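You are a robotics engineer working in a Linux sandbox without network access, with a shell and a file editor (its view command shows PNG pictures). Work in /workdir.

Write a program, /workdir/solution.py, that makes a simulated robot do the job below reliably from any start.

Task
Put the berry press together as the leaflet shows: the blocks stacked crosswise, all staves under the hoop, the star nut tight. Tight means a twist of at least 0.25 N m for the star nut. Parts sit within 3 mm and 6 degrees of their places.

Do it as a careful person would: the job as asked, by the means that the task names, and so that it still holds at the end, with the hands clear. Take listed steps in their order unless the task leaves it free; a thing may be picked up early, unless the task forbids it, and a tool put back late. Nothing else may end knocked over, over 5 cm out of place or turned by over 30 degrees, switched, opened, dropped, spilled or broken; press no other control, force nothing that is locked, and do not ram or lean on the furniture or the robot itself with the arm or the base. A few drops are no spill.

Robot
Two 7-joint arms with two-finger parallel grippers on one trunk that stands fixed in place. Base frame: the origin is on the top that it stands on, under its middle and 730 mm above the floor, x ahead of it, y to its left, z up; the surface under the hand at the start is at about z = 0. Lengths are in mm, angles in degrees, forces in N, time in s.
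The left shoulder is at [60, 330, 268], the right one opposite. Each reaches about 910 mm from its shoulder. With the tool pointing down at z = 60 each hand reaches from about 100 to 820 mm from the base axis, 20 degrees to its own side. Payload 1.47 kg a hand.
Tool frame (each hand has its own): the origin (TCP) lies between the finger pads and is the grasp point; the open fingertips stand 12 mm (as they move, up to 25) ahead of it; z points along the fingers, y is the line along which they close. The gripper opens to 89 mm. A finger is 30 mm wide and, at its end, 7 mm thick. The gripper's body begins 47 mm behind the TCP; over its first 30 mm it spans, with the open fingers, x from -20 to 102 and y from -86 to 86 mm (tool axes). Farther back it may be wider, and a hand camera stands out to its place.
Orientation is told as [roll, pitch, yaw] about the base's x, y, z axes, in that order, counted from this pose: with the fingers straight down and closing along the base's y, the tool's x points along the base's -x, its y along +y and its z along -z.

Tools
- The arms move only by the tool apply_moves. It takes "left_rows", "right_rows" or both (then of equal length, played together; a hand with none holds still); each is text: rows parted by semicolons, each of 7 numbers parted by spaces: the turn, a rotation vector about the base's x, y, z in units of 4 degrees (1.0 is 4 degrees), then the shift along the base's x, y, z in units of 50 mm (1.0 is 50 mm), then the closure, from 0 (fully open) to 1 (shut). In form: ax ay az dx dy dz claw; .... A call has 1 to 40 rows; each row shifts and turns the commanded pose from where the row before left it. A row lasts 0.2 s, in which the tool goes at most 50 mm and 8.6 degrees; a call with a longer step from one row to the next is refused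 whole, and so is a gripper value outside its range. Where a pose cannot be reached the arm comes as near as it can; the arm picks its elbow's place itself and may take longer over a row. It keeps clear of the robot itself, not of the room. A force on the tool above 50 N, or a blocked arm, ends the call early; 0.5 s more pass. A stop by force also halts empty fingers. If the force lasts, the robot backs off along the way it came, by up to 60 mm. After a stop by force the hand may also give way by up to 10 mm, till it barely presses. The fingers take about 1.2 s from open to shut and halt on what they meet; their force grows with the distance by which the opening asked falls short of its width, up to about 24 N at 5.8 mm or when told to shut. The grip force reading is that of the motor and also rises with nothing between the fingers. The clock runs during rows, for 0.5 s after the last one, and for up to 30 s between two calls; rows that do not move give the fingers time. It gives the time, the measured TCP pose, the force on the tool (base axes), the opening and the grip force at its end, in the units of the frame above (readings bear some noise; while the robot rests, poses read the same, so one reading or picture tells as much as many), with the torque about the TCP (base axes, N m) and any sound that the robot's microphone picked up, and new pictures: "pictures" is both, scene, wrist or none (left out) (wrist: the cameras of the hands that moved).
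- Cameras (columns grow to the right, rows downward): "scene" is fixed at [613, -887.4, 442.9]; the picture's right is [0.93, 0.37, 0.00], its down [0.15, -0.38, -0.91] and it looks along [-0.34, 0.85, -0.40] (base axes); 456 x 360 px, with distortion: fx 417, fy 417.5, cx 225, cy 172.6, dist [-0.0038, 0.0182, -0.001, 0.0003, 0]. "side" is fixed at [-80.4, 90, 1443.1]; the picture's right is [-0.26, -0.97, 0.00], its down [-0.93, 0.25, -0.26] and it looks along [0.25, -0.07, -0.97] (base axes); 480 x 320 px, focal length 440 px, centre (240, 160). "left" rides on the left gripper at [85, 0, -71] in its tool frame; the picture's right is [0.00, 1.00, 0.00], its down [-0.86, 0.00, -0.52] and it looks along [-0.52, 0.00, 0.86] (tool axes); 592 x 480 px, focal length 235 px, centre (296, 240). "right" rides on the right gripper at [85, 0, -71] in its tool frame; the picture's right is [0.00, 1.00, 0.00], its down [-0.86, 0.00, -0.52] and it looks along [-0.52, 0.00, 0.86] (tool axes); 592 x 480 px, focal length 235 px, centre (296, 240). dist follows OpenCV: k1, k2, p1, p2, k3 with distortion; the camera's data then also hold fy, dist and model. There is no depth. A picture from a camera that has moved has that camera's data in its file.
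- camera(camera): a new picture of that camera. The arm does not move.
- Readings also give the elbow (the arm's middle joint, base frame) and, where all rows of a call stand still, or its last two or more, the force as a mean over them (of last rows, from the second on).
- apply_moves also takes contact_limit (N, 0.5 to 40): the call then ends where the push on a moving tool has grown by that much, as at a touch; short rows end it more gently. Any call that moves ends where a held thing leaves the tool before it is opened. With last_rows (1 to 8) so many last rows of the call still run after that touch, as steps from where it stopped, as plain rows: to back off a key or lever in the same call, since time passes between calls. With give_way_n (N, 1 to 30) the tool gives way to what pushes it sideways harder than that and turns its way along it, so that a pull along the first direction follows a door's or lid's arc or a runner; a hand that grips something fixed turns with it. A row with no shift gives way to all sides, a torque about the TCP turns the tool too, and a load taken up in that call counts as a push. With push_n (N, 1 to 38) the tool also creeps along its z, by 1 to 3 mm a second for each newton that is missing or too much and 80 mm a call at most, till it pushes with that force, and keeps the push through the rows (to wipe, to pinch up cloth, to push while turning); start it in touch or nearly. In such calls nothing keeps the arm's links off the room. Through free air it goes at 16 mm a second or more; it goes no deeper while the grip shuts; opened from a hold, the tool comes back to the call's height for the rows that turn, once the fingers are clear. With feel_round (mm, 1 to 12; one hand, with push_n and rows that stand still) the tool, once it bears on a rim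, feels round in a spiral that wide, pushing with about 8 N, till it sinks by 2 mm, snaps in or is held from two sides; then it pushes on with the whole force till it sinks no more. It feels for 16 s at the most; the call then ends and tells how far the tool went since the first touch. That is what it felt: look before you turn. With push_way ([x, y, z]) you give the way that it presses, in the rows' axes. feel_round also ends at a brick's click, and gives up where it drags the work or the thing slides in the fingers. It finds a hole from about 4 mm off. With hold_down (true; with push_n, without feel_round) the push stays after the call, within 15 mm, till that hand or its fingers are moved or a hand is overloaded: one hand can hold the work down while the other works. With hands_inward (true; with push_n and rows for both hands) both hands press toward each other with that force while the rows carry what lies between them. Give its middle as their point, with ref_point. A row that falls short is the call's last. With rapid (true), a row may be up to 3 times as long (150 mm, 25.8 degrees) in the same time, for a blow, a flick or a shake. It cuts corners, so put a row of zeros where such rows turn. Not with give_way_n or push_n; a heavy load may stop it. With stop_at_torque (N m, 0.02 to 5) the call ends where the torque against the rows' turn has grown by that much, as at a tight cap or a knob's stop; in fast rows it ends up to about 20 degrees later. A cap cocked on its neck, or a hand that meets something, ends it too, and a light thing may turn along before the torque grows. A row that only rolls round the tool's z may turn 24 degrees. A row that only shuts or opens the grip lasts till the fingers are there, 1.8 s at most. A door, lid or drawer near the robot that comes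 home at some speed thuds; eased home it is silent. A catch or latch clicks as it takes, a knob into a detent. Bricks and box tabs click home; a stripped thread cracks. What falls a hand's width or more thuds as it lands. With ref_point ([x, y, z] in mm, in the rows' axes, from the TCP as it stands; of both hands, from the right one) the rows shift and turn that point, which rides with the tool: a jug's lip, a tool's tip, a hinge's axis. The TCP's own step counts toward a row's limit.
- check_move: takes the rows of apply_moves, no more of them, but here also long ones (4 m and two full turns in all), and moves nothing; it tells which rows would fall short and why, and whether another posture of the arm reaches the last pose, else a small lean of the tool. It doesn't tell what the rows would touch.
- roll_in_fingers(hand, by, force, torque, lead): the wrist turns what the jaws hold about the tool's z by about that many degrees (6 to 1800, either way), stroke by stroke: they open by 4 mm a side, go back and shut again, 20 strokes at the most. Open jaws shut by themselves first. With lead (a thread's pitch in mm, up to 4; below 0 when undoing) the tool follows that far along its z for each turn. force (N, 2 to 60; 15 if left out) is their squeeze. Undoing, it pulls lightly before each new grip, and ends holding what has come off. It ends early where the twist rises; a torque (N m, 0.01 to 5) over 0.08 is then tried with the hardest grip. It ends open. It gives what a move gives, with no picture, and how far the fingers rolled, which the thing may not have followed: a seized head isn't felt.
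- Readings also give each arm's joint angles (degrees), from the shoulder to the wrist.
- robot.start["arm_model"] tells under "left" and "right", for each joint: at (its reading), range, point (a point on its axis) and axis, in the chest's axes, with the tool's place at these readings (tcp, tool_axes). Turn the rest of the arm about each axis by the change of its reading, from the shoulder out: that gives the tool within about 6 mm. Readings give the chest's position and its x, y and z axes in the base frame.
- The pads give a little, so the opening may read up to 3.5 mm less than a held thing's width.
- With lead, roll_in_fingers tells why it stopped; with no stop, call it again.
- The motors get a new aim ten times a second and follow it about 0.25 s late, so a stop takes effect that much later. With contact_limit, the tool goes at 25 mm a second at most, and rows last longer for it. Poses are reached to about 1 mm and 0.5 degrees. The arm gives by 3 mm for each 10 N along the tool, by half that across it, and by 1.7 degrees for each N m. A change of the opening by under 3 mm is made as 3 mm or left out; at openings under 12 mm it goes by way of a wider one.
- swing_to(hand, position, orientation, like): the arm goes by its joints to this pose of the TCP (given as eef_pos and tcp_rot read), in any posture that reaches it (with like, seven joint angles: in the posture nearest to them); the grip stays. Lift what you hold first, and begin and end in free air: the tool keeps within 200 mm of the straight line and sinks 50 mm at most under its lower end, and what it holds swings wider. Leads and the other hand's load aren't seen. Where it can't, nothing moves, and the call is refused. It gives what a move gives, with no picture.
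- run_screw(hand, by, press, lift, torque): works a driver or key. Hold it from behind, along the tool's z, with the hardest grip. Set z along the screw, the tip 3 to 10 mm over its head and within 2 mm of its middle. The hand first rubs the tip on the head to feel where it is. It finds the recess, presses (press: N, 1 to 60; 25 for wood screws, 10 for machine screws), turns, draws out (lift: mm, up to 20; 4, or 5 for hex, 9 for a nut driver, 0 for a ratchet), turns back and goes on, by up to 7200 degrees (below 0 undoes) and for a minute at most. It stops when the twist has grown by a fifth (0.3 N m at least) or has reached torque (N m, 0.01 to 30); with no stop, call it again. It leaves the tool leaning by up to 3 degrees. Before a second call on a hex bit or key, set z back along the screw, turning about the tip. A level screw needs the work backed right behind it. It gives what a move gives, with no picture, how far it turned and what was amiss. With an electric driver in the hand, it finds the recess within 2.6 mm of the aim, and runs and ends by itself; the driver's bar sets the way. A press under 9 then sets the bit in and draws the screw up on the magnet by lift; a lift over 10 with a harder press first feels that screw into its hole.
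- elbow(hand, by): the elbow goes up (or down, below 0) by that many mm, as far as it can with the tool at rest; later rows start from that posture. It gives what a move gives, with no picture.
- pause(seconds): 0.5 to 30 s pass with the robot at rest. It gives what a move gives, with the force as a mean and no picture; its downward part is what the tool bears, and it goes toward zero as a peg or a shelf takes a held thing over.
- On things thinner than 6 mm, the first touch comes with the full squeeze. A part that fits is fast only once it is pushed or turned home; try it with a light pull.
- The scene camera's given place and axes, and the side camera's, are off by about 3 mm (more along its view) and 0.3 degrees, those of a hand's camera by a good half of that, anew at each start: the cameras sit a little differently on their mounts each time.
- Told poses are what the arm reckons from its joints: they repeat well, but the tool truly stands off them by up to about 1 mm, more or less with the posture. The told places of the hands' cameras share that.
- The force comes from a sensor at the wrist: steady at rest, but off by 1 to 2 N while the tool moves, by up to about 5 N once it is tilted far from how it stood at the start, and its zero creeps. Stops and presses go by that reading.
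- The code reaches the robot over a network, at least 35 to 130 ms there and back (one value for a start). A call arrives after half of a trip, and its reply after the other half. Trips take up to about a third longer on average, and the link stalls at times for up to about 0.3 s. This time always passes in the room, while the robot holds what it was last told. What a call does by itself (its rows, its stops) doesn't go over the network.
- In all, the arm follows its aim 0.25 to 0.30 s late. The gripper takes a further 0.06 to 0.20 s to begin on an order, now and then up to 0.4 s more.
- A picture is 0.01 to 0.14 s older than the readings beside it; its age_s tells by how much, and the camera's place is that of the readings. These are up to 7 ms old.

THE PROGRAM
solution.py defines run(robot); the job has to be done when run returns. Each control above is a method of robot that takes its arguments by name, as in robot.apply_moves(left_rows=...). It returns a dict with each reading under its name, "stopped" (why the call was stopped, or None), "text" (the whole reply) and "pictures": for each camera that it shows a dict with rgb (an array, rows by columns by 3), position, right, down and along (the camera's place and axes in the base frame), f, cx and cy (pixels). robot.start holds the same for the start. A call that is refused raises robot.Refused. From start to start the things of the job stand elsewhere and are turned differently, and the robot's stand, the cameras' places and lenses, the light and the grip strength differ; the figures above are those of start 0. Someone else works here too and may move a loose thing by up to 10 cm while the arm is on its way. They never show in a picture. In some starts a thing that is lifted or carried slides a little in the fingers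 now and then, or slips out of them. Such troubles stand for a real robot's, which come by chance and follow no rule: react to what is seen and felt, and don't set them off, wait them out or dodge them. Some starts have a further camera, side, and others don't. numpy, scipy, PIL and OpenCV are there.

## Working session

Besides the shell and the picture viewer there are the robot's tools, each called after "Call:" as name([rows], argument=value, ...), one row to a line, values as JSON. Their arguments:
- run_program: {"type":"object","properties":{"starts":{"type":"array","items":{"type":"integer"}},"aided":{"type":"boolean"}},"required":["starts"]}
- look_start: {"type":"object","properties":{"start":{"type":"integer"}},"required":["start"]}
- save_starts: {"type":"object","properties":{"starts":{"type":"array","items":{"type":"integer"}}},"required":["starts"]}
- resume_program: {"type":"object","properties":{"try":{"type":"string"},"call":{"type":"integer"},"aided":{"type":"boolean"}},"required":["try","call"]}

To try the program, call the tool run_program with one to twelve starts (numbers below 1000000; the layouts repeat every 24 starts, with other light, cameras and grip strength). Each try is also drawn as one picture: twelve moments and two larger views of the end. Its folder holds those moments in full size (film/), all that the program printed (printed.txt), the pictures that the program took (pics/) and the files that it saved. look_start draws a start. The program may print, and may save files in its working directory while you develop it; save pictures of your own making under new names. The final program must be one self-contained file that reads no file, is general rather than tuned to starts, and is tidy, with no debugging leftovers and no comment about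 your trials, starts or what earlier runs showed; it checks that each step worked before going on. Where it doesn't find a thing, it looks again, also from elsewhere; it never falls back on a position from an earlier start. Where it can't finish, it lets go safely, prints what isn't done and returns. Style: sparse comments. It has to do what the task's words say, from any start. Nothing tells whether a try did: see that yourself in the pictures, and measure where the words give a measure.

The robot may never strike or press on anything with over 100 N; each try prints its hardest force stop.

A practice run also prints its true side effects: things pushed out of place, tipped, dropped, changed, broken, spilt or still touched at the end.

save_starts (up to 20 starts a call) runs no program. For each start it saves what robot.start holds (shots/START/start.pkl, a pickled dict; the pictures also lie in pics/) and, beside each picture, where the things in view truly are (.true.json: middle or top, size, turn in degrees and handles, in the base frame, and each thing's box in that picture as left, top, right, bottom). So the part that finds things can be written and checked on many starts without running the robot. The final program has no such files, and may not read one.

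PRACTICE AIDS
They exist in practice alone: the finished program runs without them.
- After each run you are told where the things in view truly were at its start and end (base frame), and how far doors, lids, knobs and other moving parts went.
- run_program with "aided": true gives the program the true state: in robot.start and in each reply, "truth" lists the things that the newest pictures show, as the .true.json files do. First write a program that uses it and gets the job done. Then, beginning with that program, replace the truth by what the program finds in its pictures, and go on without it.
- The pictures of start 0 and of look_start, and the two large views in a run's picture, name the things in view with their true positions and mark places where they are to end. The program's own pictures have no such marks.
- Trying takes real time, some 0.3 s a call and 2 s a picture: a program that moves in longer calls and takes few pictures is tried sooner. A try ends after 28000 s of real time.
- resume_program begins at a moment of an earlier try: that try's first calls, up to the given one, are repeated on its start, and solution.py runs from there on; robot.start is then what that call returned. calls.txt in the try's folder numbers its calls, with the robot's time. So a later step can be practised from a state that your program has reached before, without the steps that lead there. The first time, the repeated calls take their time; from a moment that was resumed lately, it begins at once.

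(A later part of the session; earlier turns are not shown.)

```bash
cd /workdir; ./lg 031_start3 290 325 all | cut -c1-220; echo; ./lg 031_start8 234 285 all | cut -c1-260
```

```text
 290   491  479    refine block (338.7 -52.2 69.0) y179.4 t0.4 sc0.42L moved (-0.5 0.3 0.0) 0.6 ERR(-1.3 1.8 -0.0) true y-1.0 t180 True
 290   491  479    press moved (0.1 -0.1 0.0) 0.02 (338.6 -72.9 8.0 0.2 0.0 0.0)
 290   491  479   CHECK block (338.7 -52.2 69.0) y179.4 t0.4 sc0.42L seated (0.5 0.7) ERR(-1.3 1.8 -0.0) true y-1.0 t180 
 290   491  480 PLAN upper blocks 1.3s block (47.6 241.6 13.0) y145.9 t0.0 sc0.80L left ASIDE to (224.6 245.1 21.3) gap 10.8 30.0 cost 13.7 3.0 8.3 w 22 op 37 34 tilt 44 45
 291   494  481       . apply l (339.3 -48.5 195.6) (-0.1 14.8 89.3) F (-0.5 0.2 -0.2) op 86.1 j7 -50 
 292   495  482       . apply l (339.4 -49.0 195.8) (-0.2 14.5 89.3) F (-0.2 -0.3 0.2) op 36.9 j7 -50 
 293   497  483       . swing l (205.1 81.2 177.7) (13.1 14.9 29.4) F (0.1 0.2 -0.1) op 36.9 j7 -108 
 294   499  484       . swing l (80.9 219.5 196.3) (-0.1 45.0 -34.0) F (0.3 0.5 -0.4) op 36.9 j7 -165 
 297   505  488       . apply l (80.8 219.9 78.3) (0.1 45.1 -33.7) F (0.3 0.7 -0.2) op 36.9 j7 -170 
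 298   505  489    refine block (47.2 241.8 13.0) y-33.0 t0.0 sc0.72L moved (-0.4 0.2 -0.0) 1.0 ERR(-0.8 -0.2 0.0) true y-34.0 t0 
 299   508  490       . apply l (80.9 219.9 28.4) (0.1 45.1 -33.2) F (0.4 0.6 -0.1) op 36.9 j7 -174 
 300   510  492       . apply l (81.0 219.6 28.9) (-0.1 45.0 -33.3) F (0.2 -0.4 2.2) op 22.0 j7 -174 
 301   512  494       . apply l (80.5 220.2 197.2) (0.1 45.1 -33.3) F (0.4 0.6 -0.7) op 22.4 j7 -164 
 302   514  497       . swing l (244.9 279.6 196.3) (0.0 45.1 60.1) F (-0.6 0.6 -0.6) op 22.4 j7 -147 
 304   514  497    load block (228.2 250.8 163.9) y62.5 t32.3 sc0.60L in hand (-16.8 0.1 6.7) (1.4 -32.4 -1.2) ERR(-1.8 0.8 -0.1) true y63.0 t32
 304   514  497 TROUBLE the block has slid in the fingers
 305   516  498       . apply l (244.7 279.2 196.4) (0.0 45.1 59.9) F (-0.4 0.7 -0.2) op 22.4 j7 -147 
 305   516  498   REPLAN put 4
 306   517  499       . apply l (244.7 279.0 231.8) (-0.1 45.1 59.8) F (-0.5 0.8 -0.1) op 22.4 j7 -144 
 307   519  502       . swing l (80.8 219.0 196.1) (0.2 44.9 -33.9) F (0.4 0.6 -0.3) op 22.4 j7 -165 
 309   519  502    load block (53.4 237.2 163.5) y-31.7 t32.5 sc0.46L in hand (-0.3 -0.5 -0.2) (-0.0 0.0 -0.2) ERR(0.4 0.2 -0.5) true y-32.0 t33
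 309   519  502 TROUBLE the block has slid in the fingers
 310   520  503       . apply l (80.9 218.9 196.1) (0.2 44.9 -33.7) F (0.3 0.6 -0.5) op 22.4 j7 -165 
 310   520  503   REPLAN put 4
 311   521  504       . apply l (80.6 219.3 231.8) (0.2 44.8 -33.7) F (0.1 0.7 -0.6) op 22.4 j7 -163 
 312   522  505       . swing l (81.2 219.1 196.1) (0.2 44.9 -33.8) F (-0.1 0.9 -0.4) op 22.4 j7 -164 
 314   522  506    load block (53.4 236.8 163.6) y-31.4 t32.5 sc0.51L in hand (0.1 -0.6 -0.1) (0.0 0.0 -0.4) ERR(0.4 -0.2 -0.4) true y-32.0 t33
 314   522  506 TROUBLE the block has slid in the fingers
 315   523  506       . apply l (81.2 219.2 196.5) (0.2 44.9 -33.7) F (-0.1 0.7 -0.6) op 22.4 j7 -164 
 315   523  506   REPLAN put 4
 316   524  507       . apply l (81.0 219.5 231.3) (0.2 44.8 -33.8) F (0.2 1.0 -0.7) op 22.4 j7 -163 
 317   525  508       . swing l (81.0 219.5 196.5) (0.2 44.8 -33.8) F (0.0 0.7 -0.5) op 22.4 j7 -164 
 319   525  509    load block (53.1 236.8 164.0) y-31.4 t32.5 sc0.56L in hand (-0.0 -0.4 -0.1) (0.0 0.0 -0.2) ERR(0.1 -0.2 -0.0) true y-32.0 t33
 319   525  509 TROUBLE the block has slid in the fingers
 320   526  510       . apply l (81.0 219.5 196.7) (0.2 44.9 -33.7) F (0.2 0.6 -0.3) op 22.4 j7 -164 
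 320   526  510   REPLAN put 0
 321   527  511       . apply l (81.0 219.7 231.1) (0.2 44.9 -33.8) F (0.3 1.0 -0.6) op 22.4 j7 -163 
 322   528  512       . swing l (80.8 219.4 195.9) (0.2 44.9 -33.8) F (0.2 1.0 -0.2) op 22.4 j7 -164 
 324   528  513    load block (52.7 236.7 163.5) y-31.4 t32.4 sc0.57L in hand (0.1 -0.1 0.0) (-0.0 0.0 0.1) ERR(-0.3 -0.3 -0.5) true y-32.0 t33
 324   528  513 TROUBLE the block has slid in the fingers
 325   529  514       . apply l (80.8 219.4 196.3) (0.2 44.9 -33.7) F (0.2 0.7 -0.4) op 22.4 j7 -164 
 325   529  514   REPLAN put 0

 234   414  452 SURVEY  ['(-1.6 0.1 1.0 1.6 -0.2 -1.2)', '(-0.1 -0.0 -0.1 -0.5 -2.3 -1.3)'] missing []
 234   414  485 PLAN failed half plates could not make out or take hold of: half plate
 234   414  485 TROUBLE could not make out or take hold of: half plate
 234   414  485 FIND [array([420.2 , 337.95,  15.79])]
 236   448  501       . apply l (269.7 411.3 222.5) (0.3 34.8 0.3) F (0.6 0.9 0.4) op 88.9 j7 -153 
 239   450  503       . apply l (269.0 272.5 221.8) (0.0 35.0 0.0) F (0.4 0.8 0.4) op 88.9 j7 -140 
 242   453  505       . apply l (468.7 131.8 242.4) (0.2 12.0 -0.2) F (0.1 0.2 0.0) op 88.9 j7 -143 
 245   454  507       . apply l (468.2 272.0 241.8) (-0.2 11.8 -0.2) F (0.5 0.8 0.0) op 88.9 j7 -158 
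 248   457  509       . apply l (468.7 411.3 242.1) (-0.1 11.8 -0.1) F (0.3 0.6 0.0) op 88.9 j7 -164 
 251   460  510       . apply l (566.8 412.6 228.3) (0.0 24.8 0.1) F (0.4 0.7 0.3) op 88.9 j7 -164 
 254   461  512       . apply l (566.5 272.1 228.3) (0.1 24.9 0.0) F (0.5 0.6 0.2) op 88.9 j7 -150 
 257   464  514       . apply l (567.5 133.2 228.5) (0.0 24.9 0.1) F (0.4 0.6 0.2) op 88.9 j7 -139 
 257   464  514 SURVEY the left hand did not get through ['(-1.6 0.1 1.0 1.6 -0.2 -1.2)', '(-0.1 -0.0 -0.1 -0.5 -2.3 -1.3)'] missing []
 257   464  514 TROUBLE in recover the left hand did not get through
 257   464  514 FIND [array([420.2 , 337.95,  15.79])]
 259   468  516       . apply l (268.5 412.4 222.4) (0.1 34.8 0.0) F (0.6 0.8 0.3) op 88.9 j7 -153 
 262   469  518       . apply l (269.0 272.5 222.2) (0.4 34.9 0.0) F (0.3 1.0 0.4) op 88.9 j7 -140 
 265   472  519       . apply l (468.7 132.0 242.1) (0.0 12.3 -0.1) F (0.4 -0.1 0.2) op 88.9 j7 -142 
 268   474  521       . apply l (467.9 272.0 241.2) (-0.1 11.9 -0.1) F (0.1 0.2 -0.3) op 88.9 j7 -157 
 271   475  522       . apply l (468.7 412.3 241.6) (-0.1 11.9 0.0) F (0.1 0.6 0.1) op 88.9 j7 -164 
 274   478  524       . apply l (566.7 413.4 229.0) (0.1 24.9 -0.1) F (0.3 0.6 0.0) op 88.9 j7 -164 
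 274   478  524 SURVEY the left hand did not get through ['(-1.6 0.1 1.0 1.6 -0.2 -1.2)', '(-0.1 -0.0 -0.1 -0.5 -2.3 -1.3)'] missing []
 274   478  524 TROUBLE in recover the left hand did not get through
 274   478  524 FIND [array([420.2 , 337.95,  15.79])]
 276   481  526       . apply l (270.0 412.4 222.0) (-0.1 34.6 -0.3) F (0.3 0.7 0.3) op 88.9 j7 -157 
 279   483  527       . apply l (269.2 271.7 221.5) (0.1 34.9 -0.1) F (0.5 1.0 0.4) op 88.9 j7 -144 
 282   486  530       . apply l (467.8 133.8 241.8) (-0.1 12.0 0.0) F (0.3 0.2 0.0) op 88.9 j7 -170 
 282   486  530 SURVEY the left hand did not get through ['(-1.6 0.1 1.0 1.6 -0.2 -1.2)', '(-0.1 -0.0 -0.1 -0.5 -2.3 -1.3)'] missing []
 282   486  530 TROUBLE in recover the left hand did not get through
 282   486  530 FIND [array([420.2 , 337.95,  15.79])]
 284   489  531       . apply l (268.6 412.0 222.2) (0.1 34.9 0.1) F (0.3 0.5 0.3) op 88.9 j7 -160 
```

```bash
cd /workdir; ./lg 031_start9 319 424 all | cut -c1-240; ls runs/031_start9
```

```text
 319   510  503    refine block (267.2 78.0 95.0) y-90.9 t0.1 sc0.48L moved (-1.2 1.3 0.1) 0.9 ERR(0.2 2.0 -0.0) true y90.0 t0 True
 319   510  503    press moved (0.3 -0.1 0.0) 0.07 (289.6 76.8 8.7 -0.0 0.2 -0.0)
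 319   510  503   CHECK block (267.2 78.0 95.0) y-90.9 t0.1 sc0.48L seated (1.9 0.9) ERR(0.2 2.0 -0.0) true y90.0 t0 
 319   510  506 PLAN upper blocks 2.7s block (1.9 -216.6 13.0) y64.7 t0.0 sc0.75L right ASIDE to (214.7 261.4 21.0) gap 29.1 5.4 cost 9.7 0.0 18.4 w 22 op 44 29 tilt 45 45
 320   514  508       . apply l (274.2 77.1 197.2) (0.0 -30.1 179.9) F (0.1 0.1 0.5) op 86.0 j7 30 
 321   516  509       . swing l (269.4 470.1 349.7) (0.1 -0.1 -80.1) F (-0.1 -0.1 0.4) op 86.0 j7 66 
 322   518  510       . apply r (270.2 -470.4 349.4) (0.1 0.1 79.8) F (-0.3 -0.5 0.0) op 44.0 j7 67 
 323   523  513       . swing r (8.7 -202.7 196.6) (-0.3 44.8 64.6) F (-0.2 0.5 -0.7) op 44.0 j7 -163 
 326   528  517       . apply r (8.5 -203.0 78.2) (-0.3 44.9 64.5) F (-0.5 0.7 -0.7) op 43.6 j7 -169 
 327   528  517    refine block (0.9 -216.9 13.0) y63.6 t0.0 sc0.69L moved (-1.0 -0.3 0.0) 1.1 ERR(-0.1 -0.9 0.0) true y-116.0 t0 
 328   532  519       . apply r (7.7 -203.0 29.0) (-0.1 45.3 63.6) F (0.0 0.2 -0.5) op 43.6 j7 -172 
 329   533  520       . apply r (7.8 -202.8 28.9) (-0.1 45.2 63.6) F (-0.3 0.0 -0.2) op 22.0 j7 -172 
 330   536  523       . apply r (8.1 -203.6 198.1) (-0.1 45.0 63.5) F (-0.4 0.4 -1.2) op 22.0 j7 -162 
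 331   536  523    REFUSED swing_to it found no way there; nothing moved
 332   542  530       . swing r (269.9 -470.6 349.8) (0.3 0.1 79.9) F (-0.3 -0.4 -0.5) op 22.0 j7 66 
 333   542  530    REFUSED swing_to it found no way there; nothing moved
 334   544  533       . swing r (537.3 -255.2 327.6) (-3.4 36.7 143.0) F (-0.3 1.2 -0.1) op 22.0 j7 75 
 335   544  533    REFUSED swing_to it found no way there; nothing moved
 336   546  535       . swing r (486.6 39.3 284.0) (-1.6 45.7 -171.0) F (-0.9 0.8 0.6) op 22.0 j7 79 
 337   546  535    REFUSED swing_to it found no way there; nothing moved
 337   546  535 TROUBLE no clear way for the right arm
 338   548  537       . apply r (486.0 40.9 283.8) (-1.6 45.7 -171.0) F (-0.4 1.3 0.9) op 22.0 j7 79 
 338   548  537   REPLAN put 2
 339   550  540       . swing r (410.8 132.6 259.9) (2.2 18.6 -117.2) F (-0.5 -0.5 0.2) op 22.0 j7 -10 
 340   553  542       . swing r (292.4 267.9 196.7) (0.3 45.1 -59.7) F (-0.5 -2.1 0.5) op 22.0 j7 -99 
 342   553  543    load block (284.8 280.8 180.4) y-59.9 t0.4 sc0.43L in hand (-0.8 -0.1 -0.3) (0.0 -0.0 -0.2) ERR(-0.2 -0.2 1.4) true y120.0 t0
 343   560  549       . apply r (292.6 268.2 48.7) (-0.3 45.1 -60.2) F (-0.5 -1.9 0.4) op 22.0 j7 -117 
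 344   560  550    load block (284.8 281.2 32.1) y-59.9 t0.1 sc0.48L in hand (-0.0 -0.1 0.4) (0.0 -0.0 -0.1) ERR(-0.2 0.2 1.1) true y120.0 t1
 345   560  550       . apply r (292.4 268.2 50.0) (-0.2 45.1 -60.2) F (-0.5 -1.9 0.3) op 22.0 j7 -117 
 346   563  555       . apply r (292.5 268.7 39.2) (-0.3 45.1 -60.2) F (-0.4 -2.4 0.8) op 22.0 j7 -118 stopped in row 11 (right hand): TOUCH
 347   564  558       . apply r (292.5 268.7 39.1) (-0.3 45.1 -60.2) F (-0.3 -2.4 1.1) op 22.0 j7 -118 stopped in row 3 (right hand): TOUCH
 347   564  558   LOWER  calls 2 height 1.6 side (0.0 0.0)
 348   566  561       . apply r (292.5 268.7 39.1) (-0.3 45.1 -60.2) F (-0.2 -2.1 0.5) op 34.8 j7 -118 
 349   567  562       . apply r (291.7 267.4 88.6) (-0.3 45.0 -60.2) F (-0.6 -2.0 0.4) op 34.8 j7 -112 
 350   567  562    refine block (284.8 281.7 21.0) y-60.3 t0.0 sc0.66L moved (0.1 -0.0 0.0) 0.3 ERR(-0.2 -0.3 -0.0) true y120.0 t0 True
 350   567  562   CHECK block (284.8 281.7 21.0) y-60.3 t0.0 sc0.66L aside  ERR(-0.2 -0.3 -0.0) true y120.0 t0 
 350   567  562 PLAN upper blocks 0.2s block (284.8 281.7 21.0) y-60.3 t0.0 sc0.66L right final to (310.6 76.8 97.1) gap 30.0 12.9 cost 1.0 0.0 1.0 w 74 op 89.0 86 tilt 0 0
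 351   569  563       . apply r (292.8 268.6 196.2) (-0.3 45.1 -60.3) F (-0.4 -1.9 0.5) op 34.8 j7 -98 
 352   571  564       . apply r (292.7 268.4 196.5) (-0.3 45.1 -60.3) F (-0.5 -1.9 0.5) op 88.4 j7 -98 
 353   574  566       . swing r (284.9 281.6 195.5) (-0.2 0.0 -150.2) F (-0.6 -0.3 -0.3) op 88.4 j7 39 
 356   579  570       . apply r (285.1 281.5 85.4) (-0.2 0.0 -150.1) F (-0.4 -0.4 0.1) op 88.4 j7 39 
 357   579  570    refine block (285.5 281.1 21.0) y-60.4 t0.0 sc0.69L moved (0.6 -0.5 0.0) 0.1 ERR(0.5 -0.9 0.0) true y120.0 t0 
 358   582  572       . apply r (285.0 280.7 35.3) (-0.2 -0.1 -150.1) F (-0.4 -0.4 0.0) op 88.4 j7 39 
 359   584  576       . apply r (285.0 280.9 35.8) (-0.3 0.0 -150.4) F (-0.2 0.0 0.2) op 74.0 j7 39 
 360   587  579       . apply r (284.7 280.8 194.9) (-0.2 -0.1 -150.4) F (-0.5 -0.6 -0.5) op 74.0 j7 40 
 361   589  581       . swing r (310.6 76.7 195.3) (-0.2 0.0 179.9) F (-0.3 -0.3 -0.1) op 74.0 j7 58 
 363   589  582    load block (310.9 76.7 180.6) y-90.2 t0.1 sc0.53L in hand (-0.2 0.1 -0.1) (-0.0 0.0 0.1) ERR(-0.1 -0.3 -0.4) true y90.0 t0
 363   589  582    press moved (0.5 -3.2 0.0) 0.01 (290.2 73.6 8.2 -0.1 -0.0 -0.0)
 364   593  585       . apply r (311.2 73.8 119.1) (-0.1 0.0 180.0) F (-0.5 -0.4 -0.5) op 74.0 j7 58 
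 365   593  585    load block (311.4 73.7 105.0) y-89.9 t0.2 sc0.55L in hand (-0.2 0.0 -0.6) (0.0 0.0 -0.2) ERR(0.4 -0.3 -0.0) true y90.0 t0
 365   593  585    press moved (-0.3 0.4 0.0) 0.04 (289.9 74.0 8.4 -0.1 -0.0 0.0)
 366   594  586       . apply r (310.3 74.6 119.5) (-0.2 0.0 -180.0) F (-0.7 -0.2 -0.2) op 74.0 j7 58 
 367   596  590       . apply r (310.7 74.4 109.7) (-0.2 0.0 180.0) F (-0.3 -0.2 0.2) op 74.0 j7 58 stopped in row 9 (right hand): TOUCH
 367   596  590   LOWER  calls 1 height 0.6 side (0.0 0.0)
 367   596  590   TRIM 0 (0.0 0.2 0.6) (0.0 0.2 0.6)
 368   597  592       . apply r (310.7 74.4 109.6) (-0.2 0.0 180.0) F (-0.4 -0.3 0.0) op 86.0 j7 58 
 369   599  593       . apply r (310.6 74.2 159.6) (-0.2 0.0 180.0) F (-0.2 -0.6 0.1) op 86.0 j7 58 
 370   599  594    refine block (310.9 73.2 95.0) y-89.9 t0.1 sc0.56L moved (-0.0 -1.1 0.0) 0.0 ERR(-0.1 -1.8 0.0) true y90.0 t0 True
 370   599  594    press moved (0.4 -0.1 0.0) 0.02 (290.3 73.8 8.6 -0.1 0.0 0.0)
 370   599  594   CHECK block (310.9 73.2 95.0) y-89.9 t0.1 sc0.56L seated (0.8 0.1) ERR(-0.1 -1.8 0.0) true y90.0 t0 
 370   599  594 PLAN thrust disc 0.3s thrust disc (319.5 -80.1 12.4) y0.1 t0.0 sc0.86L right final to (290.3 73.8 112.6) gap 11.3 7.0 cost 1.0 0.0 0.7 w 58 op 80 70 tilt 0 0
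 371   600  595       . apply r (310.6 74.1 192.9) (-0.3 0.0 180.0) F (-0.4 -0.4 -0.3) op 86.0 j7 58 
 372   601  595       . apply r (310.6 74.2 192.9) (-0.2 0.0 180.0) F (-0.4 -0.2 -0.2) op 80.0 j7 58 
 373   603  596       . swing r (319.7 -80.4 192.4) (-0.1 -0.2 -119.9) F (-0.5 -0.4 0.0) op 80.0 j7 -16 
 376   609  600       . apply r (319.3 -80.2 80.8) (-0.1 -0.2 -119.9) F (-0.3 -0.4 0.2) op 80.0 j7 -16 
 377   609  600    refine thrust disc (320.6 -80.9 12.5) y-119.9 t0.0 sc0.82L moved (1.1 -0.8 0.1) 0.0 ERR(0.6 -0.9 -0.5) true y160.0 t0 
 378   612  602       . apply r (320.4 -81.0 31.0) (-0.2 -0.2 -119.9) F (-0.7 -0.2 -0.1) op 80.0 j7 -16 
 379   614  606       . apply r (320.3 -80.7 31.1) (-0.2 -0.2 -119.9) F (-0.6 0.2 -0.1) op 56.8 j7 -16 
 380   616  609       . apply r (320.4 -81.4 120.3) (0.1 0.2 -119.9) F (-0.5 -0.3 0.1) op 38.8 j7 -17 stopped in row 8 (right hand): the held thing left the tool
 380   616  609 TROUBLE the right hand did not get through
 381   616  610       . apply r (320.4 -81.4 120.5) (0.1 0.3 -119.9) F (-0.4 -0.4 -0.2) op 0.0 j7 -17 
 381   616  610 FIND [array([320.48, -81.29, 101.91])]
 382   618  611       . apply r (319.7 -81.8 194.5) (0.1 0.4 -119.9) F (-0.3 -0.5 -0.1) op 0.0 j7 -17 
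 383   620  612       . swing r (269.7 -470.0 349.8) (0.0 -0.3 79.8) F (-0.3 -0.4 0.0) op 0.0 j7 66 
 385   623  615       . apply l (268.5 129.7 223.0) (-0.1 34.9 -0.4) F (0.0 0.1 1.5) op 86.0 j7 169 
 388   625  617       . apply l (468.3 129.8 243.5) (0.0 12.2 -0.2) F (0.1 0.2 1.2) op 86.0 j7 165 
 390   628  619       . swing l (269.6 470.0 349.7) (-0.1 -0.2 -80.3) F (0.2 0.1 1.1) op 86.0 j7 66 
 392   630  621       . apply r (268.4 -269.1 224.0) (-0.1 35.2 0.1) F (-0.2 -1.5 -0.3) op 0.0 j7 163 
 393   632  622       . apply r (268.6 -269.0 223.6) (0.0 35.1 0.1) F (-0.4 -1.5 -0.4) op 88.8 j7 163 
 396   634  624       . apply r (268.5 -129.9 223.4) (-0.3 35.0 -0.1) F (-0.5 -1.4 -0.4) op 88.8 j7 163 
 399   636  625       . apply r (468.1 -129.7 243.4) (0.0 12.5 0.2) F (-0.6 -0.8 -0.4) op 88.8 j7 164 
 402   637  627       . apply r (467.3 -269.9 243.4) (0.1 11.9 0.1) F (-0.5 -0.8 -0.1) op 88.8 j7 147 
 405   639  628       . apply r (566.4 -129.9 229.9) (-0.3 24.9 0.1) F (-0.7 -1.1 -0.7) op 88.8 j7 174 
 407   643  632       . swing r (269.9 -469.9 350.0) (0.1 0.0 80.2) F (-0.5 -0.5 -0.1) op 88.8 j7 66 
 409   646  633       . apply l (278.5 76.0 236.7) (0.4 -1.9 -10.0) F (0.5 0.1 1.2) op 86.0 j7 170 
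 412   648  635       . apply l (290.4 85.7 237.7) (-0.3 -2.1 -90.3) F (0.2 0.0 0.9) op 86.0 j7 97 
 415   651  637       . apply l (302.7 75.9 237.7) (0.0 -2.3 -170.2) F (0.2 0.5 1.2) op 86.0 j7 30 
 418   654  640       . apply l (291.4 -29.0 195.5) (0.2 48.0 -89.8) F (0.0 -0.1 -0.2) op 86.0 j7 123 
 421   656  641       . apply l (290.5 23.9 219.6) (-0.1 22.8 -90.0) F (0.0 0.2 0.2) op 86.0 j7 117 
 422   656  642 AUDIT 5
 422   656  642    press moved (-0.9 2.5 0.0) 0.08 (289.3 76.3 8.1 0.1 0.0 0.1)
 422   656  642    refine block (266.7 77.5 94.9) y-90.2 t0.1 sc0.65L moved (-0.2 0.0 -0.0) 0.5 ERR(-0.3 1.5 -0.1) true y90.0 t0 True
 422   656  642    refine block (310.0 75.5 95.0) y-90.4 t0.1 sc0.64L moved (0.1 -0.3 -0.0) 0.5 ERR(-1.0 0.5 -0.0) true y90.0 t0 True
 422   656  642 SURVEY  ['(-1.7 0.4 4.1 -0.2 -1.6 4.3)', '(1.2 -1.5 -0.9 0.6 1.6 2.4)'] missing []
 422   656  642      thrust disc (320.9 -80.4 12.8) y0.0 t0.0 sc0.83L ERR(-0.1 -0.4 -0.2) true y165.0 t0
 422   656  642 PLAN thrust disc 0.3s thrust disc (320.9 -80.4 12.8) y0.0 t0.0 sc0.83L right final to (289.3 76.3 112.6) gap 11.8 7.1 cost 0.9 0.0 0.7 w 58 op 80 70 tilt 0 0
 423   659  644       . swing l (269.4 470.0 349.5) (0.0 -0.1 -80.1) F (0.4 0.0 1.1) op 86.0 j7 66 
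 424   660  645       . apply r (269.7 -469.8 349.9) (0.1 0.1 80.1) F (-0.5 -0.5 0.0) op 80.0 j7 66 
aim.txt
built.py
calls.txt
film
film.png
log.txt
ov
pics
printed.txt
solution.py
```

```bash
cd /workdir; ./lg 031_start9 440 600 all | cut -c1-240 | grep -v "^ *[0-9]* *[0-9]* *[0-9]* *press moved" | head -190
```

```text
 440   688  681       . apply r (290.0 74.6 181.9) (0.1 0.1 -120.1) F (-0.2 -0.8 0.1) op 69.6 j7 1 
 441   688  681    refine thrust disc (290.9 74.8 112.8) y-120.0 t0.2 sc0.66L moved (0.6 -0.2 -0.0) 0.0 ERR(0.9 -1.2 -0.2) true y165.0 t0 True
 441   688  681   CHECK thrust disc (290.9 74.8 112.8) y-120.0 t0.2 sc0.66L seated (0.8 0.2) ERR(0.9 -1.2 -0.2) true y165.0 t0 
 441   688  681 PLAN staves 0.1s stave (419.3 -193.4 57.9) y90.6 t0.0 sc0.72L right final to (342.7 36.4 91.2) gap 30.0 11.1 cost 0.6 0.0 0.6 w 12 op 34 24 tilt 0 0
 442   688  682       . apply r (290.5 74.8 192.9) (0.1 0.0 -120.1) F (-0.4 -0.4 0.0) op 69.6 j7 1 
 443   690  683       . apply r (289.8 74.1 192.8) (0.1 0.0 -120.1) F (-0.5 -0.3 0.0) op 33.6 j7 1 
 444   692  684       . swing r (419.1 -193.6 270.9) (0.1 0.0 -89.6) F (-0.5 -0.5 -0.1) op 33.6 j7 -69 
 447   697  688       . apply r (419.0 -193.5 161.3) (0.0 -0.1 -89.6) F (-0.5 -0.4 0.1) op 33.6 j7 -69 
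 448   697  689    refine stave (419.9 -193.3 57.9) y-89.6 t0.0 sc0.62L moved (0.6 0.1 0.0) 0.2 ERR(-0.1 -0.3 -0.1) true y-90.0 t0 
 449   700  691       . apply r (420.3 -193.3 111.5) (0.1 -0.1 -89.6) F (-0.2 -0.3 -0.1) op 33.6 j7 -69 
 450   702  694       . apply r (420.3 -193.3 111.4) (0.1 -0.1 -89.6) F (-0.3 -0.4 0.0) op 12.0 j7 -69 
 451   704  698       . apply r (419.6 -193.4 272.2) (0.0 -0.1 -89.6) F (-0.3 -0.4 -0.3) op 12.0 j7 -69 
 452   707  701       . swing r (342.7 36.9 271.3) (0.2 0.3 -126.0) F (-0.3 -0.7 -0.3) op 12.0 j7 -2 
 454   707  701    load stave (343.5 36.8 217.8) y-126.3 t0.5 sc0.52L in hand (-0.0 0.5 -0.0) (-0.0 0.0 0.4) ERR(0.5 -0.2 -0.2) true y-126.0 t0
 455   712  707       . apply r (342.3 36.7 160.6) (0.2 -0.2 -126.0) F (-0.3 -0.4 -0.3) op 12.0 j7 -1 
 456   712  708    load stave (343.2 36.0 107.1) y-126.6 t0.1 sc0.51L in hand (0.1 0.4 0.1) (-0.0 0.0 0.3) ERR(1.2 -1.0 0.1) true y-126.0 t0
 457   714  709       . apply r (342.3 36.7 160.1) (0.2 -0.2 -125.5) F (-0.2 -0.6 -0.2) op 12.0 j7 -2 
 458   719  718       . apply r (342.1 37.0 139.4) (0.2 -0.2 -125.5) F (-0.5 -0.6 0.7) op 12.0 j7 -1 stopped in row 19 (right hand): TOUCH
 458   719  718   LOWER  calls 1 height -0.2 side (0.0 0.0)
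 459   720  720       . apply r (342.1 37.0 139.3) (0.2 -0.2 -125.5) F (-0.4 -0.4 0.1) op 24.0 j7 -1 
 460   722  722       . apply r (341.8 36.6 189.4) (0.2 -0.2 -125.5) F (-0.4 -0.4 -0.1) op 24.0 j7 -2 
 461   722  722    refine stave (343.5 36.5 86.1) y-124.7 t0.1 sc0.54L moved (0.5 0.2 0.0) 1.1 ERR(1.5 -0.5 0.1) true y-126.0 t0 True
 461   722  722   CHECK stave (343.5 36.5 86.1) y-124.7 t0.1 sc0.54L seated (1.0 1.2) ERR(1.5 -0.5 0.1) true y-126.0 t0 
 461   722  722 PLAN staves 0.0s stave (456.9 85.2 57.3) y-22.9 t0.2 sc0.71 left final to (342.4 111.8 91.2) gap 13.5 11.3 cost 0.4 0.0 0.5 w 12 op 34 24 tilt 0 0
 462   724  724       . swing r (269.7 -470.3 349.9) (-0.2 0.1 79.7) F (-0.4 -0.3 0.0) op 24.0 j7 66 
 463   726  725       . apply l (269.7 469.7 349.6) (0.0 -0.1 -80.1) F (0.0 -0.1 0.4) op 33.6 j7 66 
 464   729  726       . swing l (456.9 86.1 270.6) (-0.1 -0.2 157.3) F (-0.1 0.3 0.5) op 33.6 j7 9 
 467   734  730       . apply l (457.7 85.6 160.8) (-0.1 -0.2 157.3) F (0.4 0.1 0.7) op 33.6 j7 9 
 468   734  731    refine stave (456.3 86.6 57.4) y158.0 t0.2 sc0.61 moved (-0.6 1.4 0.1) 1.0 ERR(-0.7 1.6 -0.6) true y-23.0 t0 
 469   738  732       . apply l (455.7 86.9 110.4) (-0.1 -0.3 157.8) F (0.4 -0.1 0.8) op 33.6 j7 10 
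 470   739  735       . apply l (456.6 86.4 110.7) (0.0 0.3 157.9) F (0.4 -0.2 0.7) op 12.0 j7 10 
 471   742  739       . apply l (456.2 86.7 271.7) (-0.1 -0.1 157.9) F (0.3 0.4 0.0) op 12.0 j7 9 
 472   743  740       . swing l (342.0 112.1 271.1) (-0.2 -0.1 126.0) F (0.2 0.0 0.6) op 12.0 j7 -16 
 474   743  741    load stave (341.7 113.0 218.0) y126.2 t0.4 sc0.53 in hand (-0.2 -0.1 -0.2) (-0.0 0.0 -0.1) ERR(-0.3 2.0 -1.0) true y-54.0 t0
 475   748  745       . apply l (342.2 114.2 160.6) (0.3 0.1 126.1) F (0.4 0.0 0.4) op 12.0 j7 -17 
 476   748  746    load stave (341.6 114.8 103.4) y126.3 t0.2 sc0.48 in hand (-0.1 -0.1 4.1) (-0.0 0.0 -0.0) ERR(-0.4 1.8 -1.6) true y-54.0 t0
 477   749  747       . apply l (342.7 113.9 164.6) (0.3 0.0 125.5) F (0.2 0.0 0.3) op 12.0 j7 -18 
 478   749  747    load stave (342.1 114.7 107.5) y125.8 t0.2 sc0.51 in hand (-0.0 -0.1 -0.0) (-0.0 0.0 -0.0) ERR(-0.9 1.7 -1.5) true y-55.0 t0
 479   754  754       . apply l (342.3 113.6 142.0) (0.3 0.0 125.5) F (0.2 0.2 0.9) op 12.0 j7 -18 stopped in row 20 (left hand): TOUCH
 479   754  754   LOWER  calls 1 height -1.4 side (0.0 0.0)
 480   755  758       . apply l (342.3 113.6 141.9) (0.3 0.0 125.6) F (0.1 0.2 0.8) op 24.0 j7 -18 
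 481   757  762       . apply l (343.1 114.1 191.8) (0.3 0.0 125.6) F (0.2 0.2 0.6) op 24.0 j7 -18 
 482   757  762    refine stave (341.8 114.3 86.2) y127.8 t0.2 sc0.44L moved (0.1 -0.1 -0.0) 1.8 ERR(-0.2 1.3 0.2) true y-54.0 t0 True
 482   757  762   CHECK stave (341.8 114.3 86.2) y127.8 t0.2 sc0.44L seated (0.1 1.9) ERR(-0.2 1.3 0.2) true y-54.0 t0 
 482   757  762 PLAN staves 0.0s stave (427.6 41.4 57.3) y136.3 t0.2 sc0.71 left final to (309.9 137.7 91.2) gap 30.0 6.5 cost 0.5 0.0 0.5 w 12 op 34 24 tilt 0 0
 483   758  763       . apply l (343.0 114.1 191.6) (0.3 0.0 125.6) F (0.0 0.4 0.6) op 34.0 j7 -18 
 484   759  764       . swing l (428.5 41.3 271.7) (0.3 0.0 136.2) F (-0.1 0.1 0.7) op 34.0 j7 -6 
 487   764  767       . apply l (427.2 41.4 160.8) (0.3 0.0 136.2) F (0.2 0.1 0.9) op 34.0 j7 -6 
 488   764  767    refine stave (427.2 42.8 57.3) y136.1 t0.4 sc0.58 moved (-0.4 1.4 0.0) 0.3 ERR(-0.8 1.8 -0.7) true y135.0 t0 
 489   768  769       . apply l (426.8 43.2 110.4) (0.2 0.4 136.2) F (0.2 0.2 1.0) op 34.0 j7 -6 
 490   769  772       . apply l (426.8 43.2 110.4) (0.2 0.5 136.2) F (0.4 0.2 0.8) op 12.0 j7 -6 
 491   772  775       . apply l (427.0 43.7 271.6) (0.2 0.4 136.2) F (0.2 0.2 0.0) op 12.0 j7 -6 
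 492   774  777       . swing l (309.6 137.7 271.1) (0.1 -0.1 161.9) F (0.2 0.3 0.1) op 12.0 j7 19 
 494   774  777    load stave (310.3 138.2 217.6) y162.3 t0.2 sc0.52 in hand (0.5 -0.7 0.4) (0.0 -0.1 -0.6) ERR(-0.7 1.2 -1.4) true y162.0 t1
 495   779  782       . apply l (308.8 137.2 161.3) (0.1 -0.1 161.4) F (0.2 0.3 0.7) op 12.0 j7 18 
 496   779  783    load stave (309.5 137.7 107.8) y161.9 t0.2 sc0.43 in hand (-0.0 -0.1 0.0) (-0.0 -0.0 -0.0) ERR(-0.5 1.7 -1.2) true y161.0 t1
 497   783  789       . apply l (309.0 137.0 138.4) (0.1 -0.1 161.4) F (0.0 0.2 1.4) op 12.0 j7 18 stopped in row 20 (left hand): TOUCH
 497   783  789   LOWER  calls 1 height -1.2 side (0.0 0.0)
 498   784  792       . apply l (309.0 137.1 138.3) (0.1 -0.1 161.4) F (0.3 0.1 0.9) op 24.0 j7 18 
 499   786  793       . apply l (309.2 137.7 188.3) (0.1 0.0 161.4) F (0.2 -0.1 0.9) op 24.0 j7 18 
 500   786  793    refine stave (308.9 137.8 86.1) y160.2 t0.1 sc0.39L moved (-0.8 0.2 -0.0) 1.9 ERR(-1.1 1.8 0.1) true y161.0 t0 True
 500   786  793   CHECK stave (308.9 137.8 86.1) y160.2 t0.1 sc0.39L seated (0.4 1.8) ERR(-1.1 1.8 0.1) true y161.0 t0 
 500   786  793 PLAN staves 0.1s stave (451.1 373.1 57.9) y119.3 t0.0 sc0.70L left final to (237.4 38.9 91.2) gap 30.0 11.2 cost 0.4 0.0 0.7 w 12 op 34 24 tilt 0 0
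 501   788  794       . apply l (309.1 137.4 188.3) (0.1 -0.1 161.4) F (0.3 -0.1 0.6) op 34.0 j7 18 
 502   790  796       . swing l (451.7 373.8 271.0) (0.1 0.2 119.4) F (0.4 0.1 0.8) op 34.0 j7 -67 
 505   795  799       . apply l (451.3 373.3 161.4) (0.1 0.1 119.4) F (0.4 -0.2 0.9) op 34.0 j7 -67 
 506   795  800    refine stave (451.8 374.1 57.9) y117.2 t0.0 sc0.52L moved (0.7 1.0 -0.0) 2.2 ERR(-0.2 1.1 -0.1) true y120.0 t0 
 507   798  801       . apply l (452.0 373.9 111.2) (0.1 0.1 117.4) F (0.0 0.2 0.8) op 34.0 j7 -69 
 508   800  804       . apply l (452.0 373.9 111.1) (0.2 0.1 117.4) F (0.4 -0.1 0.8) op 12.0 j7 -69 
 509   802  808       . apply l (451.8 373.9 271.2) (0.2 0.1 117.4) F (0.4 -0.1 0.1) op 12.0 j7 -69 
 510   805  811       . swing l (237.4 38.9 271.0) (0.1 0.1 126.2) F (0.3 -0.1 0.6) op 12.0 j7 4 
 512   805  811    load stave (237.1 39.2 217.7) y126.0 t0.1 sc0.51L in hand (-0.2 -0.0 0.1) (-0.0 -0.0 -0.0) ERR(0.1 1.2 -0.3) true y126.0 t1
 513   810  817       . apply l (238.6 38.8 160.5) (0.0 0.1 126.1) F (0.5 0.1 0.5) op 12.0 j7 4 
 514   810  817    load stave (238.5 39.5 107.1) y126.1 t0.2 sc0.46L in hand (-0.1 -0.3 0.1) (0.0 0.0 -0.2) ERR(0.5 1.5 -0.9) true y126.0 t0
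 515   814  824       . apply l (238.7 38.6 138.7) (0.0 0.1 126.1) F (0.5 0.1 1.1) op 12.0 j7 4 stopped in row 20 (left hand): TOUCH
 515   814  824   LOWER  calls 1 height -0.8 side (0.0 0.0)
 516   816  827       . apply l (238.8 38.4 138.7) (0.0 0.1 126.1) F (0.8 -0.3 0.5) op 24.0 j7 4 
 517   818  831       . apply l (238.5 39.4 189.2) (0.0 0.2 126.1) F (0.1 0.0 0.5) op 24.0 j7 3 
 518   818  832    refine stave (239.3 39.4 86.1) y125.1 t0.1 sc0.51L moved (0.7 0.1 0.0) 0.9 ERR(1.3 2.4 0.1) true y126.0 t0 True
 518   818  832   CHECK stave (239.3 39.4 86.1) y125.1 t0.1 sc0.51L seated (0.7 1.0) ERR(1.3 2.4 0.1) true y126.0 t0 
 518   818  832 PLAN staves 0.1s stave (381.1 512.5 58.0) y8.1 t0.0 sc0.47L left final to (354.3 77.0 91.2) gap 30.0 6.4 cost 0.4 0.0 0.7 w 12 op 34 24 tilt 0 0
 519   819  833       . apply l (238.6 39.3 189.0) (0.0 0.2 126.1) F (0.1 0.0 0.7) op 34.0 j7 3 
 520   822  835       . swing l (380.7 511.9 270.8) (0.2 0.1 -171.9) F (0.3 0.0 0.8) op 34.0 j7 -22 
 523   828  839       . apply l (381.3 512.0 160.6) (0.2 0.1 -171.9) F (0.6 -0.4 0.7) op 34.0 j7 -22 
 524   828  840    refine stave (383.9 513.9 58.0) y-171.3 t0.0 sc0.50L moved (2.8 1.4 -0.0) 0.6 ERR(1.9 1.9 8.0) true y10.0 t0 
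 525   831  842       . apply l (384.2 513.9 110.6) (0.2 0.1 -171.4) F (0.5 -0.3 0.9) op 34.0 j7 -21 
 526   832  843       . apply l (384.2 513.9 110.7) (0.2 0.1 -171.4) F (0.6 0.0 0.9) op 12.0 j7 -21 
 527   835  846       . apply l (383.5 513.5 271.1) (0.2 0.1 -171.4) F (0.4 0.0 0.5) op 12.0 j7 -21 
 528   838  848       . swing l (354.6 77.0 271.0) (0.0 0.0 90.2) F (0.6 -0.1 0.6) op 12.0 j7 -50 
 530   838  849    load stave (354.7 77.5 212.5) y90.4 t0.2 sc0.37L in hand (-0.1 -0.1 5.8) (0.0 0.0 -0.1) ERR(0.7 -2.5 1.5) true y-90.0 t0
 531   843  854       . apply l (354.1 76.5 165.1) (0.1 -0.1 89.8) F (0.7 0.0 0.6) op 12.0 j7 -50 
 532   843  854    load stave (354.0 77.1 106.6) y89.9 t0.2 sc0.37L in hand (-0.0 0.1 -0.0) (-0.0 0.0 0.1) ERR(-0.0 -1.9 1.6) true y-90.0 t0
 533   844  855       . apply l (355.1 75.9 165.4) (0.0 0.0 89.8) F (0.5 -0.2 0.5) op 12.0 j7 -50 
 534   845  859       . apply l (355.0 75.7 162.4) (0.1 -0.1 89.8) F (0.1 0.2 1.1) op 12.0 j7 -50 stopped in row 5 (left hand): TOUCH
 535   847  864       . apply l (355.1 75.6 162.4) (0.1 -0.1 89.8) F (0.4 -0.1 1.2) op 12.0 j7 -50 stopped in row 5 (left hand): TOUCH
 536   848  866       . apply l (355.1 74.3 165.4) (0.1 -0.1 89.8) F (0.7 0.1 0.5) op 12.0 j7 -50 
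 537   850  870       . apply l (355.4 73.9 162.4) (0.1 -0.1 89.8) F (0.6 -0.3 1.3) op 12.0 j7 -50 stopped in row 7 (left hand): TOUCH
 538   851  872       . apply l (354.9 77.4 164.8) (0.1 -0.1 89.8) F (0.9 -0.1 0.3) op 12.0 j7 -50 
 539   852  877       . apply l (355.2 76.6 162.5) (0.1 -0.1 89.8) F (0.7 -0.2 1.0) op 12.0 j7 -50 stopped in row 7 (left hand): TOUCH
 540   854  878       . apply l (356.3 75.9 164.7) (0.1 -0.1 89.8) F (0.6 -0.1 0.5) op 12.0 j7 -50 
 541   855  882       . apply l (356.6 75.7 162.2) (0.2 -0.3 89.8) F (0.4 0.3 1.3) op 12.0 j7 -50 stopped in row 6 (left hand): TOUCH
 542   856  884       . apply l (353.7 76.3 164.9) (0.5 0.1 89.8) F (0.5 0.0 0.7) op 12.0 j7 -50 
 543   858  889       . apply l (354.0 75.9 162.5) (0.5 0.1 89.8) F (0.3 -0.1 1.2) op 12.0 j7 -50 stopped in row 6 (left hand): TOUCH
 544   859  891       . apply l (355.5 73.5 165.4) (0.5 0.1 89.8) F (0.5 0.1 0.5) op 12.0 j7 -50 
 545   861  895       . apply l (355.3 73.3 162.3) (0.6 0.0 89.9) F (0.4 0.2 1.1) op 12.0 j7 -50 stopped in row 6 (left hand): TOUCH
 546   862  898       . apply l (355.2 78.7 164.8) (0.5 0.1 89.8) F (0.7 0.1 0.6) op 12.0 j7 -51 
 547   864  903       . apply l (355.1 78.5 162.4) (0.5 0.1 89.8) F (0.0 0.1 1.2) op 12.0 j7 -50 stopped in row 6 (left hand): TOUCH
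 548   865  905       . apply l (356.3 74.7 164.9) (0.5 0.1 89.8) F (0.5 0.1 0.5) op 12.0 j7 -50 
 549   867  910       . apply l (356.2 74.5 162.6) (0.6 0.0 89.8) F (0.3 0.3 1.0) op 12.0 j7 -50 stopped in row 6 (left hand): TOUCH
 550   868  912       . apply l (356.5 77.0 165.3) (0.5 0.1 89.8) F (0.3 0.0 0.5) op 12.0 j7 -50 
 551   870  916       . apply l (356.6 76.8 162.5) (0.5 0.0 89.8) F (0.4 0.3 1.3) op 12.0 j7 -50 stopped in row 6 (left hand): TOUCH
 552   871  918       . apply l (354.1 77.5 165.5) (0.5 0.1 89.8) F (0.3 -0.2 0.4) op 12.0 j7 -50 
 553   873  923       . apply l (354.2 77.4 162.5) (0.5 0.1 89.8) F (0.4 0.1 0.8) op 12.0 j7 -50 stopped in row 6 (left hand): TOUCH
 554   874  926       . apply l (354.1 74.5 164.8) (0.5 0.1 89.8) F (0.7 0.1 0.4) op 12.0 j7 -50 
 555   876  930       . apply l (354.0 74.5 162.1) (0.5 0.1 89.8) F (0.4 0.3 0.8) op 12.0 j7 -50 stopped in row 7 (left hand): TOUCH
 556   877  932       . apply l (357.6 75.9 165.5) (0.5 0.1 89.8) F (0.4 0.1 0.6) op 12.0 j7 -50 
 557   879  937       . apply l (358.1 75.5 162.1) (0.5 0.1 89.8) F (0.5 -0.1 1.1) op 12.0 j7 -50 stopped in row 7 (left hand): TOUCH
 558   880  940       . apply l (351.9 75.8 165.3) (0.5 0.1 89.8) F (0.7 0.2 0.3) op 12.0 j7 -50 
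 559   882  945       . apply l (352.2 75.9 162.5) (0.5 0.0 89.8) F (0.3 0.1 1.2) op 12.0 j7 -50 stopped in row 6 (left hand): TOUCH
 559   882  945   LOWER the stave does not go in calls 26 height 18.0 side (-2.8 0.0)
 559   882  945 TROUBLE the stave does not go in
 560   882  948       . apply l (352.3 75.8 162.5) (0.5 0.1 89.8) F (0.3 0.2 0.9) op 12.0 j7 -50 
 560   882  948   REPLAN put 12
 561   884  951       . apply l (351.8 76.1 276.8) (0.5 0.1 89.8) F (0.8 0.2 0.4) op 12.0 j7 -50 
 562   885  952       . swing l (355.0 76.5 276.6) (0.5 0.1 89.9) F (0.3 0.4 0.6) op 12.0 j7 -50 
 564   885  953    load stave (354.3 77.2 218.3) y89.8 t0.3 sc0.40L in hand (-0.3 0.2 -0.2) (0.0 0.0 0.2) ERR(0.3 -2.8 2.3) true y-90.0 t2
 565   890  959       . apply l (355.3 76.0 165.6) (0.5 0.1 89.8) F (0.3 -0.1 0.5) op 12.0 j7 -50 
 566   890  959    load stave (354.6 76.8 107.4) y89.7 t0.3 sc0.34L in hand (-0.1 0.0 -0.1) (0.0 -0.0 0.0) ERR(0.6 -3.2 2.4) true y-90.0 t2
 567   891  960       . apply l (355.4 76.0 165.9) (0.5 0.1 89.8) F (0.4 0.1 0.5) op 12.0 j7 -50 
 568   892  964       . apply l (355.4 75.3 162.3) (0.5 0.0 89.8) F (0.0 0.5 1.4) op 12.0 j7 -50 stopped in row 5 (left hand): TOUCH
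 569   894  970       . apply l (355.5 75.1 162.3) (0.6 0.0 89.8) F (0.0 0.3 1.5) op 12.0 j7 -50 stopped in row 5 (left hand): TOUCH
 570   895  972       . apply l (355.2 74.0 164.3) (0.5 0.1 89.8) F (0.6 -0.2 0.5) op 12.0 j7 -50 
 571   897  977       . apply l (355.2 74.0 162.3) (0.5 0.0 89.8) F (0.0 0.0 1.5) op 12.0 j7 -50 stopped in row 6 (left hand): TOUCH
 572   898  979       . apply l (355.2 77.3 165.2) (0.5 0.1 89.8) F (0.4 0.0 0.4) op 12.0 j7 -51 
 573   899  983       . apply l (355.2 76.9 162.2) (0.5 0.1 89.8) F (0.2 0.1 1.2) op 12.0 j7 -51 stopped in row 6 (left hand): TOUCH
 574   900  986       . apply l (356.8 76.0 165.1) (0.5 0.1 89.8) F (0.2 0.2 0.7) op 12.0 j7 -51 
 575   902  991       . apply l (356.6 75.8 162.2) (0.5 0.0 89.8) F (0.2 0.2 1.2) op 12.0 j7 -51 stopped in row 6 (left hand): TOUCH
 576   903  993       . apply l (353.8 76.0 165.2) (0.5 0.1 89.8) F (0.4 0.1 0.5) op 12.0 j7 -50 
 577   905  998       . apply l (354.3 75.8 162.3) (0.5 0.1 89.8) F (0.4 0.0 0.9) op 12.0 j7 -50 stopped in row 6 (left hand): TOUCH
 578   906 1001       . apply l (355.4 73.3 164.7) (0.5 0.1 89.8) F (0.3 0.1 0.6) op 12.0 j7 -50 
 579   908 1005       . apply l (355.4 72.5 162.1) (0.6 0.0 89.9) F (0.1 0.2 1.5) op 12.0 j7 -50 stopped in row 7 (left hand): TOUCH
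 580   909 1008       . apply l (355.5 78.6 164.7) (0.4 0.2 89.8) F (0.5 -0.8 0.7) op 12.0 j7 -51 
 581   911 1015       . apply l (355.5 78.3 162.2) (0.6 0.0 89.9) F (0.2 -0.4 1.3) op 12.0 j7 -51 stopped in row 6 (left hand): TOUCH
 582   912 1019       . apply l (356.5 74.7 164.4) (0.6 -0.1 89.9) F (0.4 0.4 0.5) op 12.0 j7 -50 
 583   914 1024       . apply l (356.9 74.2 161.9) (0.6 -0.1 89.9) F (0.0 0.4 1.2) op 12.0 j7 -50 stopped in row 6 (left hand): TOUCH
 584   915 1026       . apply l (356.9 77.2 165.0) (0.6 0.0 89.9) F (0.0 -0.3 0.6) op 12.0 j7 -51 
 585   917 1031       . apply l (356.9 76.8 162.0) (0.6 -0.1 89.9) F (0.1 0.3 1.4) op 12.0 j7 -51 stopped in row 6 (left hand): TOUCH
 586   918 1034       . apply l (354.3 77.3 164.7) (0.5 0.0 89.8) F (0.9 -0.2 0.4) op 12.0 j7 -51 
 587   919 1040       . apply l (354.0 76.6 162.5) (0.6 -0.1 89.9) F (0.6 0.1 1.0) op 12.0 j7 -50 stopped in row 6 (left hand): TOUCH
 588   920 1043       . apply l (354.0 73.7 165.0) (0.6 -0.1 89.9) F (0.5 -0.7 0.3) op 12.0 j7 -50 
 589   922 1046       . apply l (353.9 73.7 162.4) (0.6 -0.1 89.9) F (0.0 0.4 1.1) op 12.0 j7 -50 stopped in row 6 (left hand): TOUCH
 590   923 1048       . apply l (358.1 75.5 165.1) (0.6 -0.1 89.9) F (0.3 0.2 0.5) op 12.0 j7 -51 
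 591   925 1053       . apply l (357.9 75.1 162.0) (0.7 -0.1 89.9) F (0.0 0.4 1.3) op 12.0 j7 -51 stopped in row 6 (left hand): TOUCH
 592   926 1055       . apply l (352.3 76.3 164.8) (0.6 -0.1 89.9) F (0.6 0.0 0.2) op 12.0 j7 -50 
 593   928 1058       . apply l (352.5 75.4 162.3) (0.6 -0.1 89.9) F (0.2 0.2 1.1) op 12.0 j7 -50 stopped in row 6 (left hand): TOUCH
 593   928 1058   LOWER the stave does not go in calls 26 height 18.0 side (-2.8 -0.0)
 593   928 1058 TROUBLE the stave does not go in
 594   929 1061       . apply l (352.6 75.3 162.3) (0.6 -0.1 89.9) F (0.2 0.0 1.0) op 12.0 j7 -50 
 594   929 1061   REPLAN put 12
 595   930 1063       . apply l (351.9 75.5 277.2) (0.6 -0.1 89.9) F (0.2 0.1 0.5) op 12.0 j7 -50 
 596   931 1064       . swing l (355.0 75.4 277.0) (0.2 0.2 89.9) F (0.3 0.1 0.4) op 12.0 j7 -50 
 598   931 1065    load stave (354.7 76.2 218.7) y89.9 t0.2 sc0.35L in hand (-0.1 -0.1 0.1) (0.0 0.0 -0.1) ERR(0.7 -2.8 1.7) true y-90.0 t1
 599   936 1070       . apply l (354.5 76.0 165.7) (0.2 0.2 89.9) F (0.5 0.0 0.6) op 12.0 j7 -50 
 600   936 1071    load stave (354.2 76.8 107.4) y89.9 t0.2 sc0.31L in hand (-0.1 -0.0 -0.0) (0.0 0.0 -0.0) ERR(0.2 -3.2 1.4) true y-90.0 t1
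```

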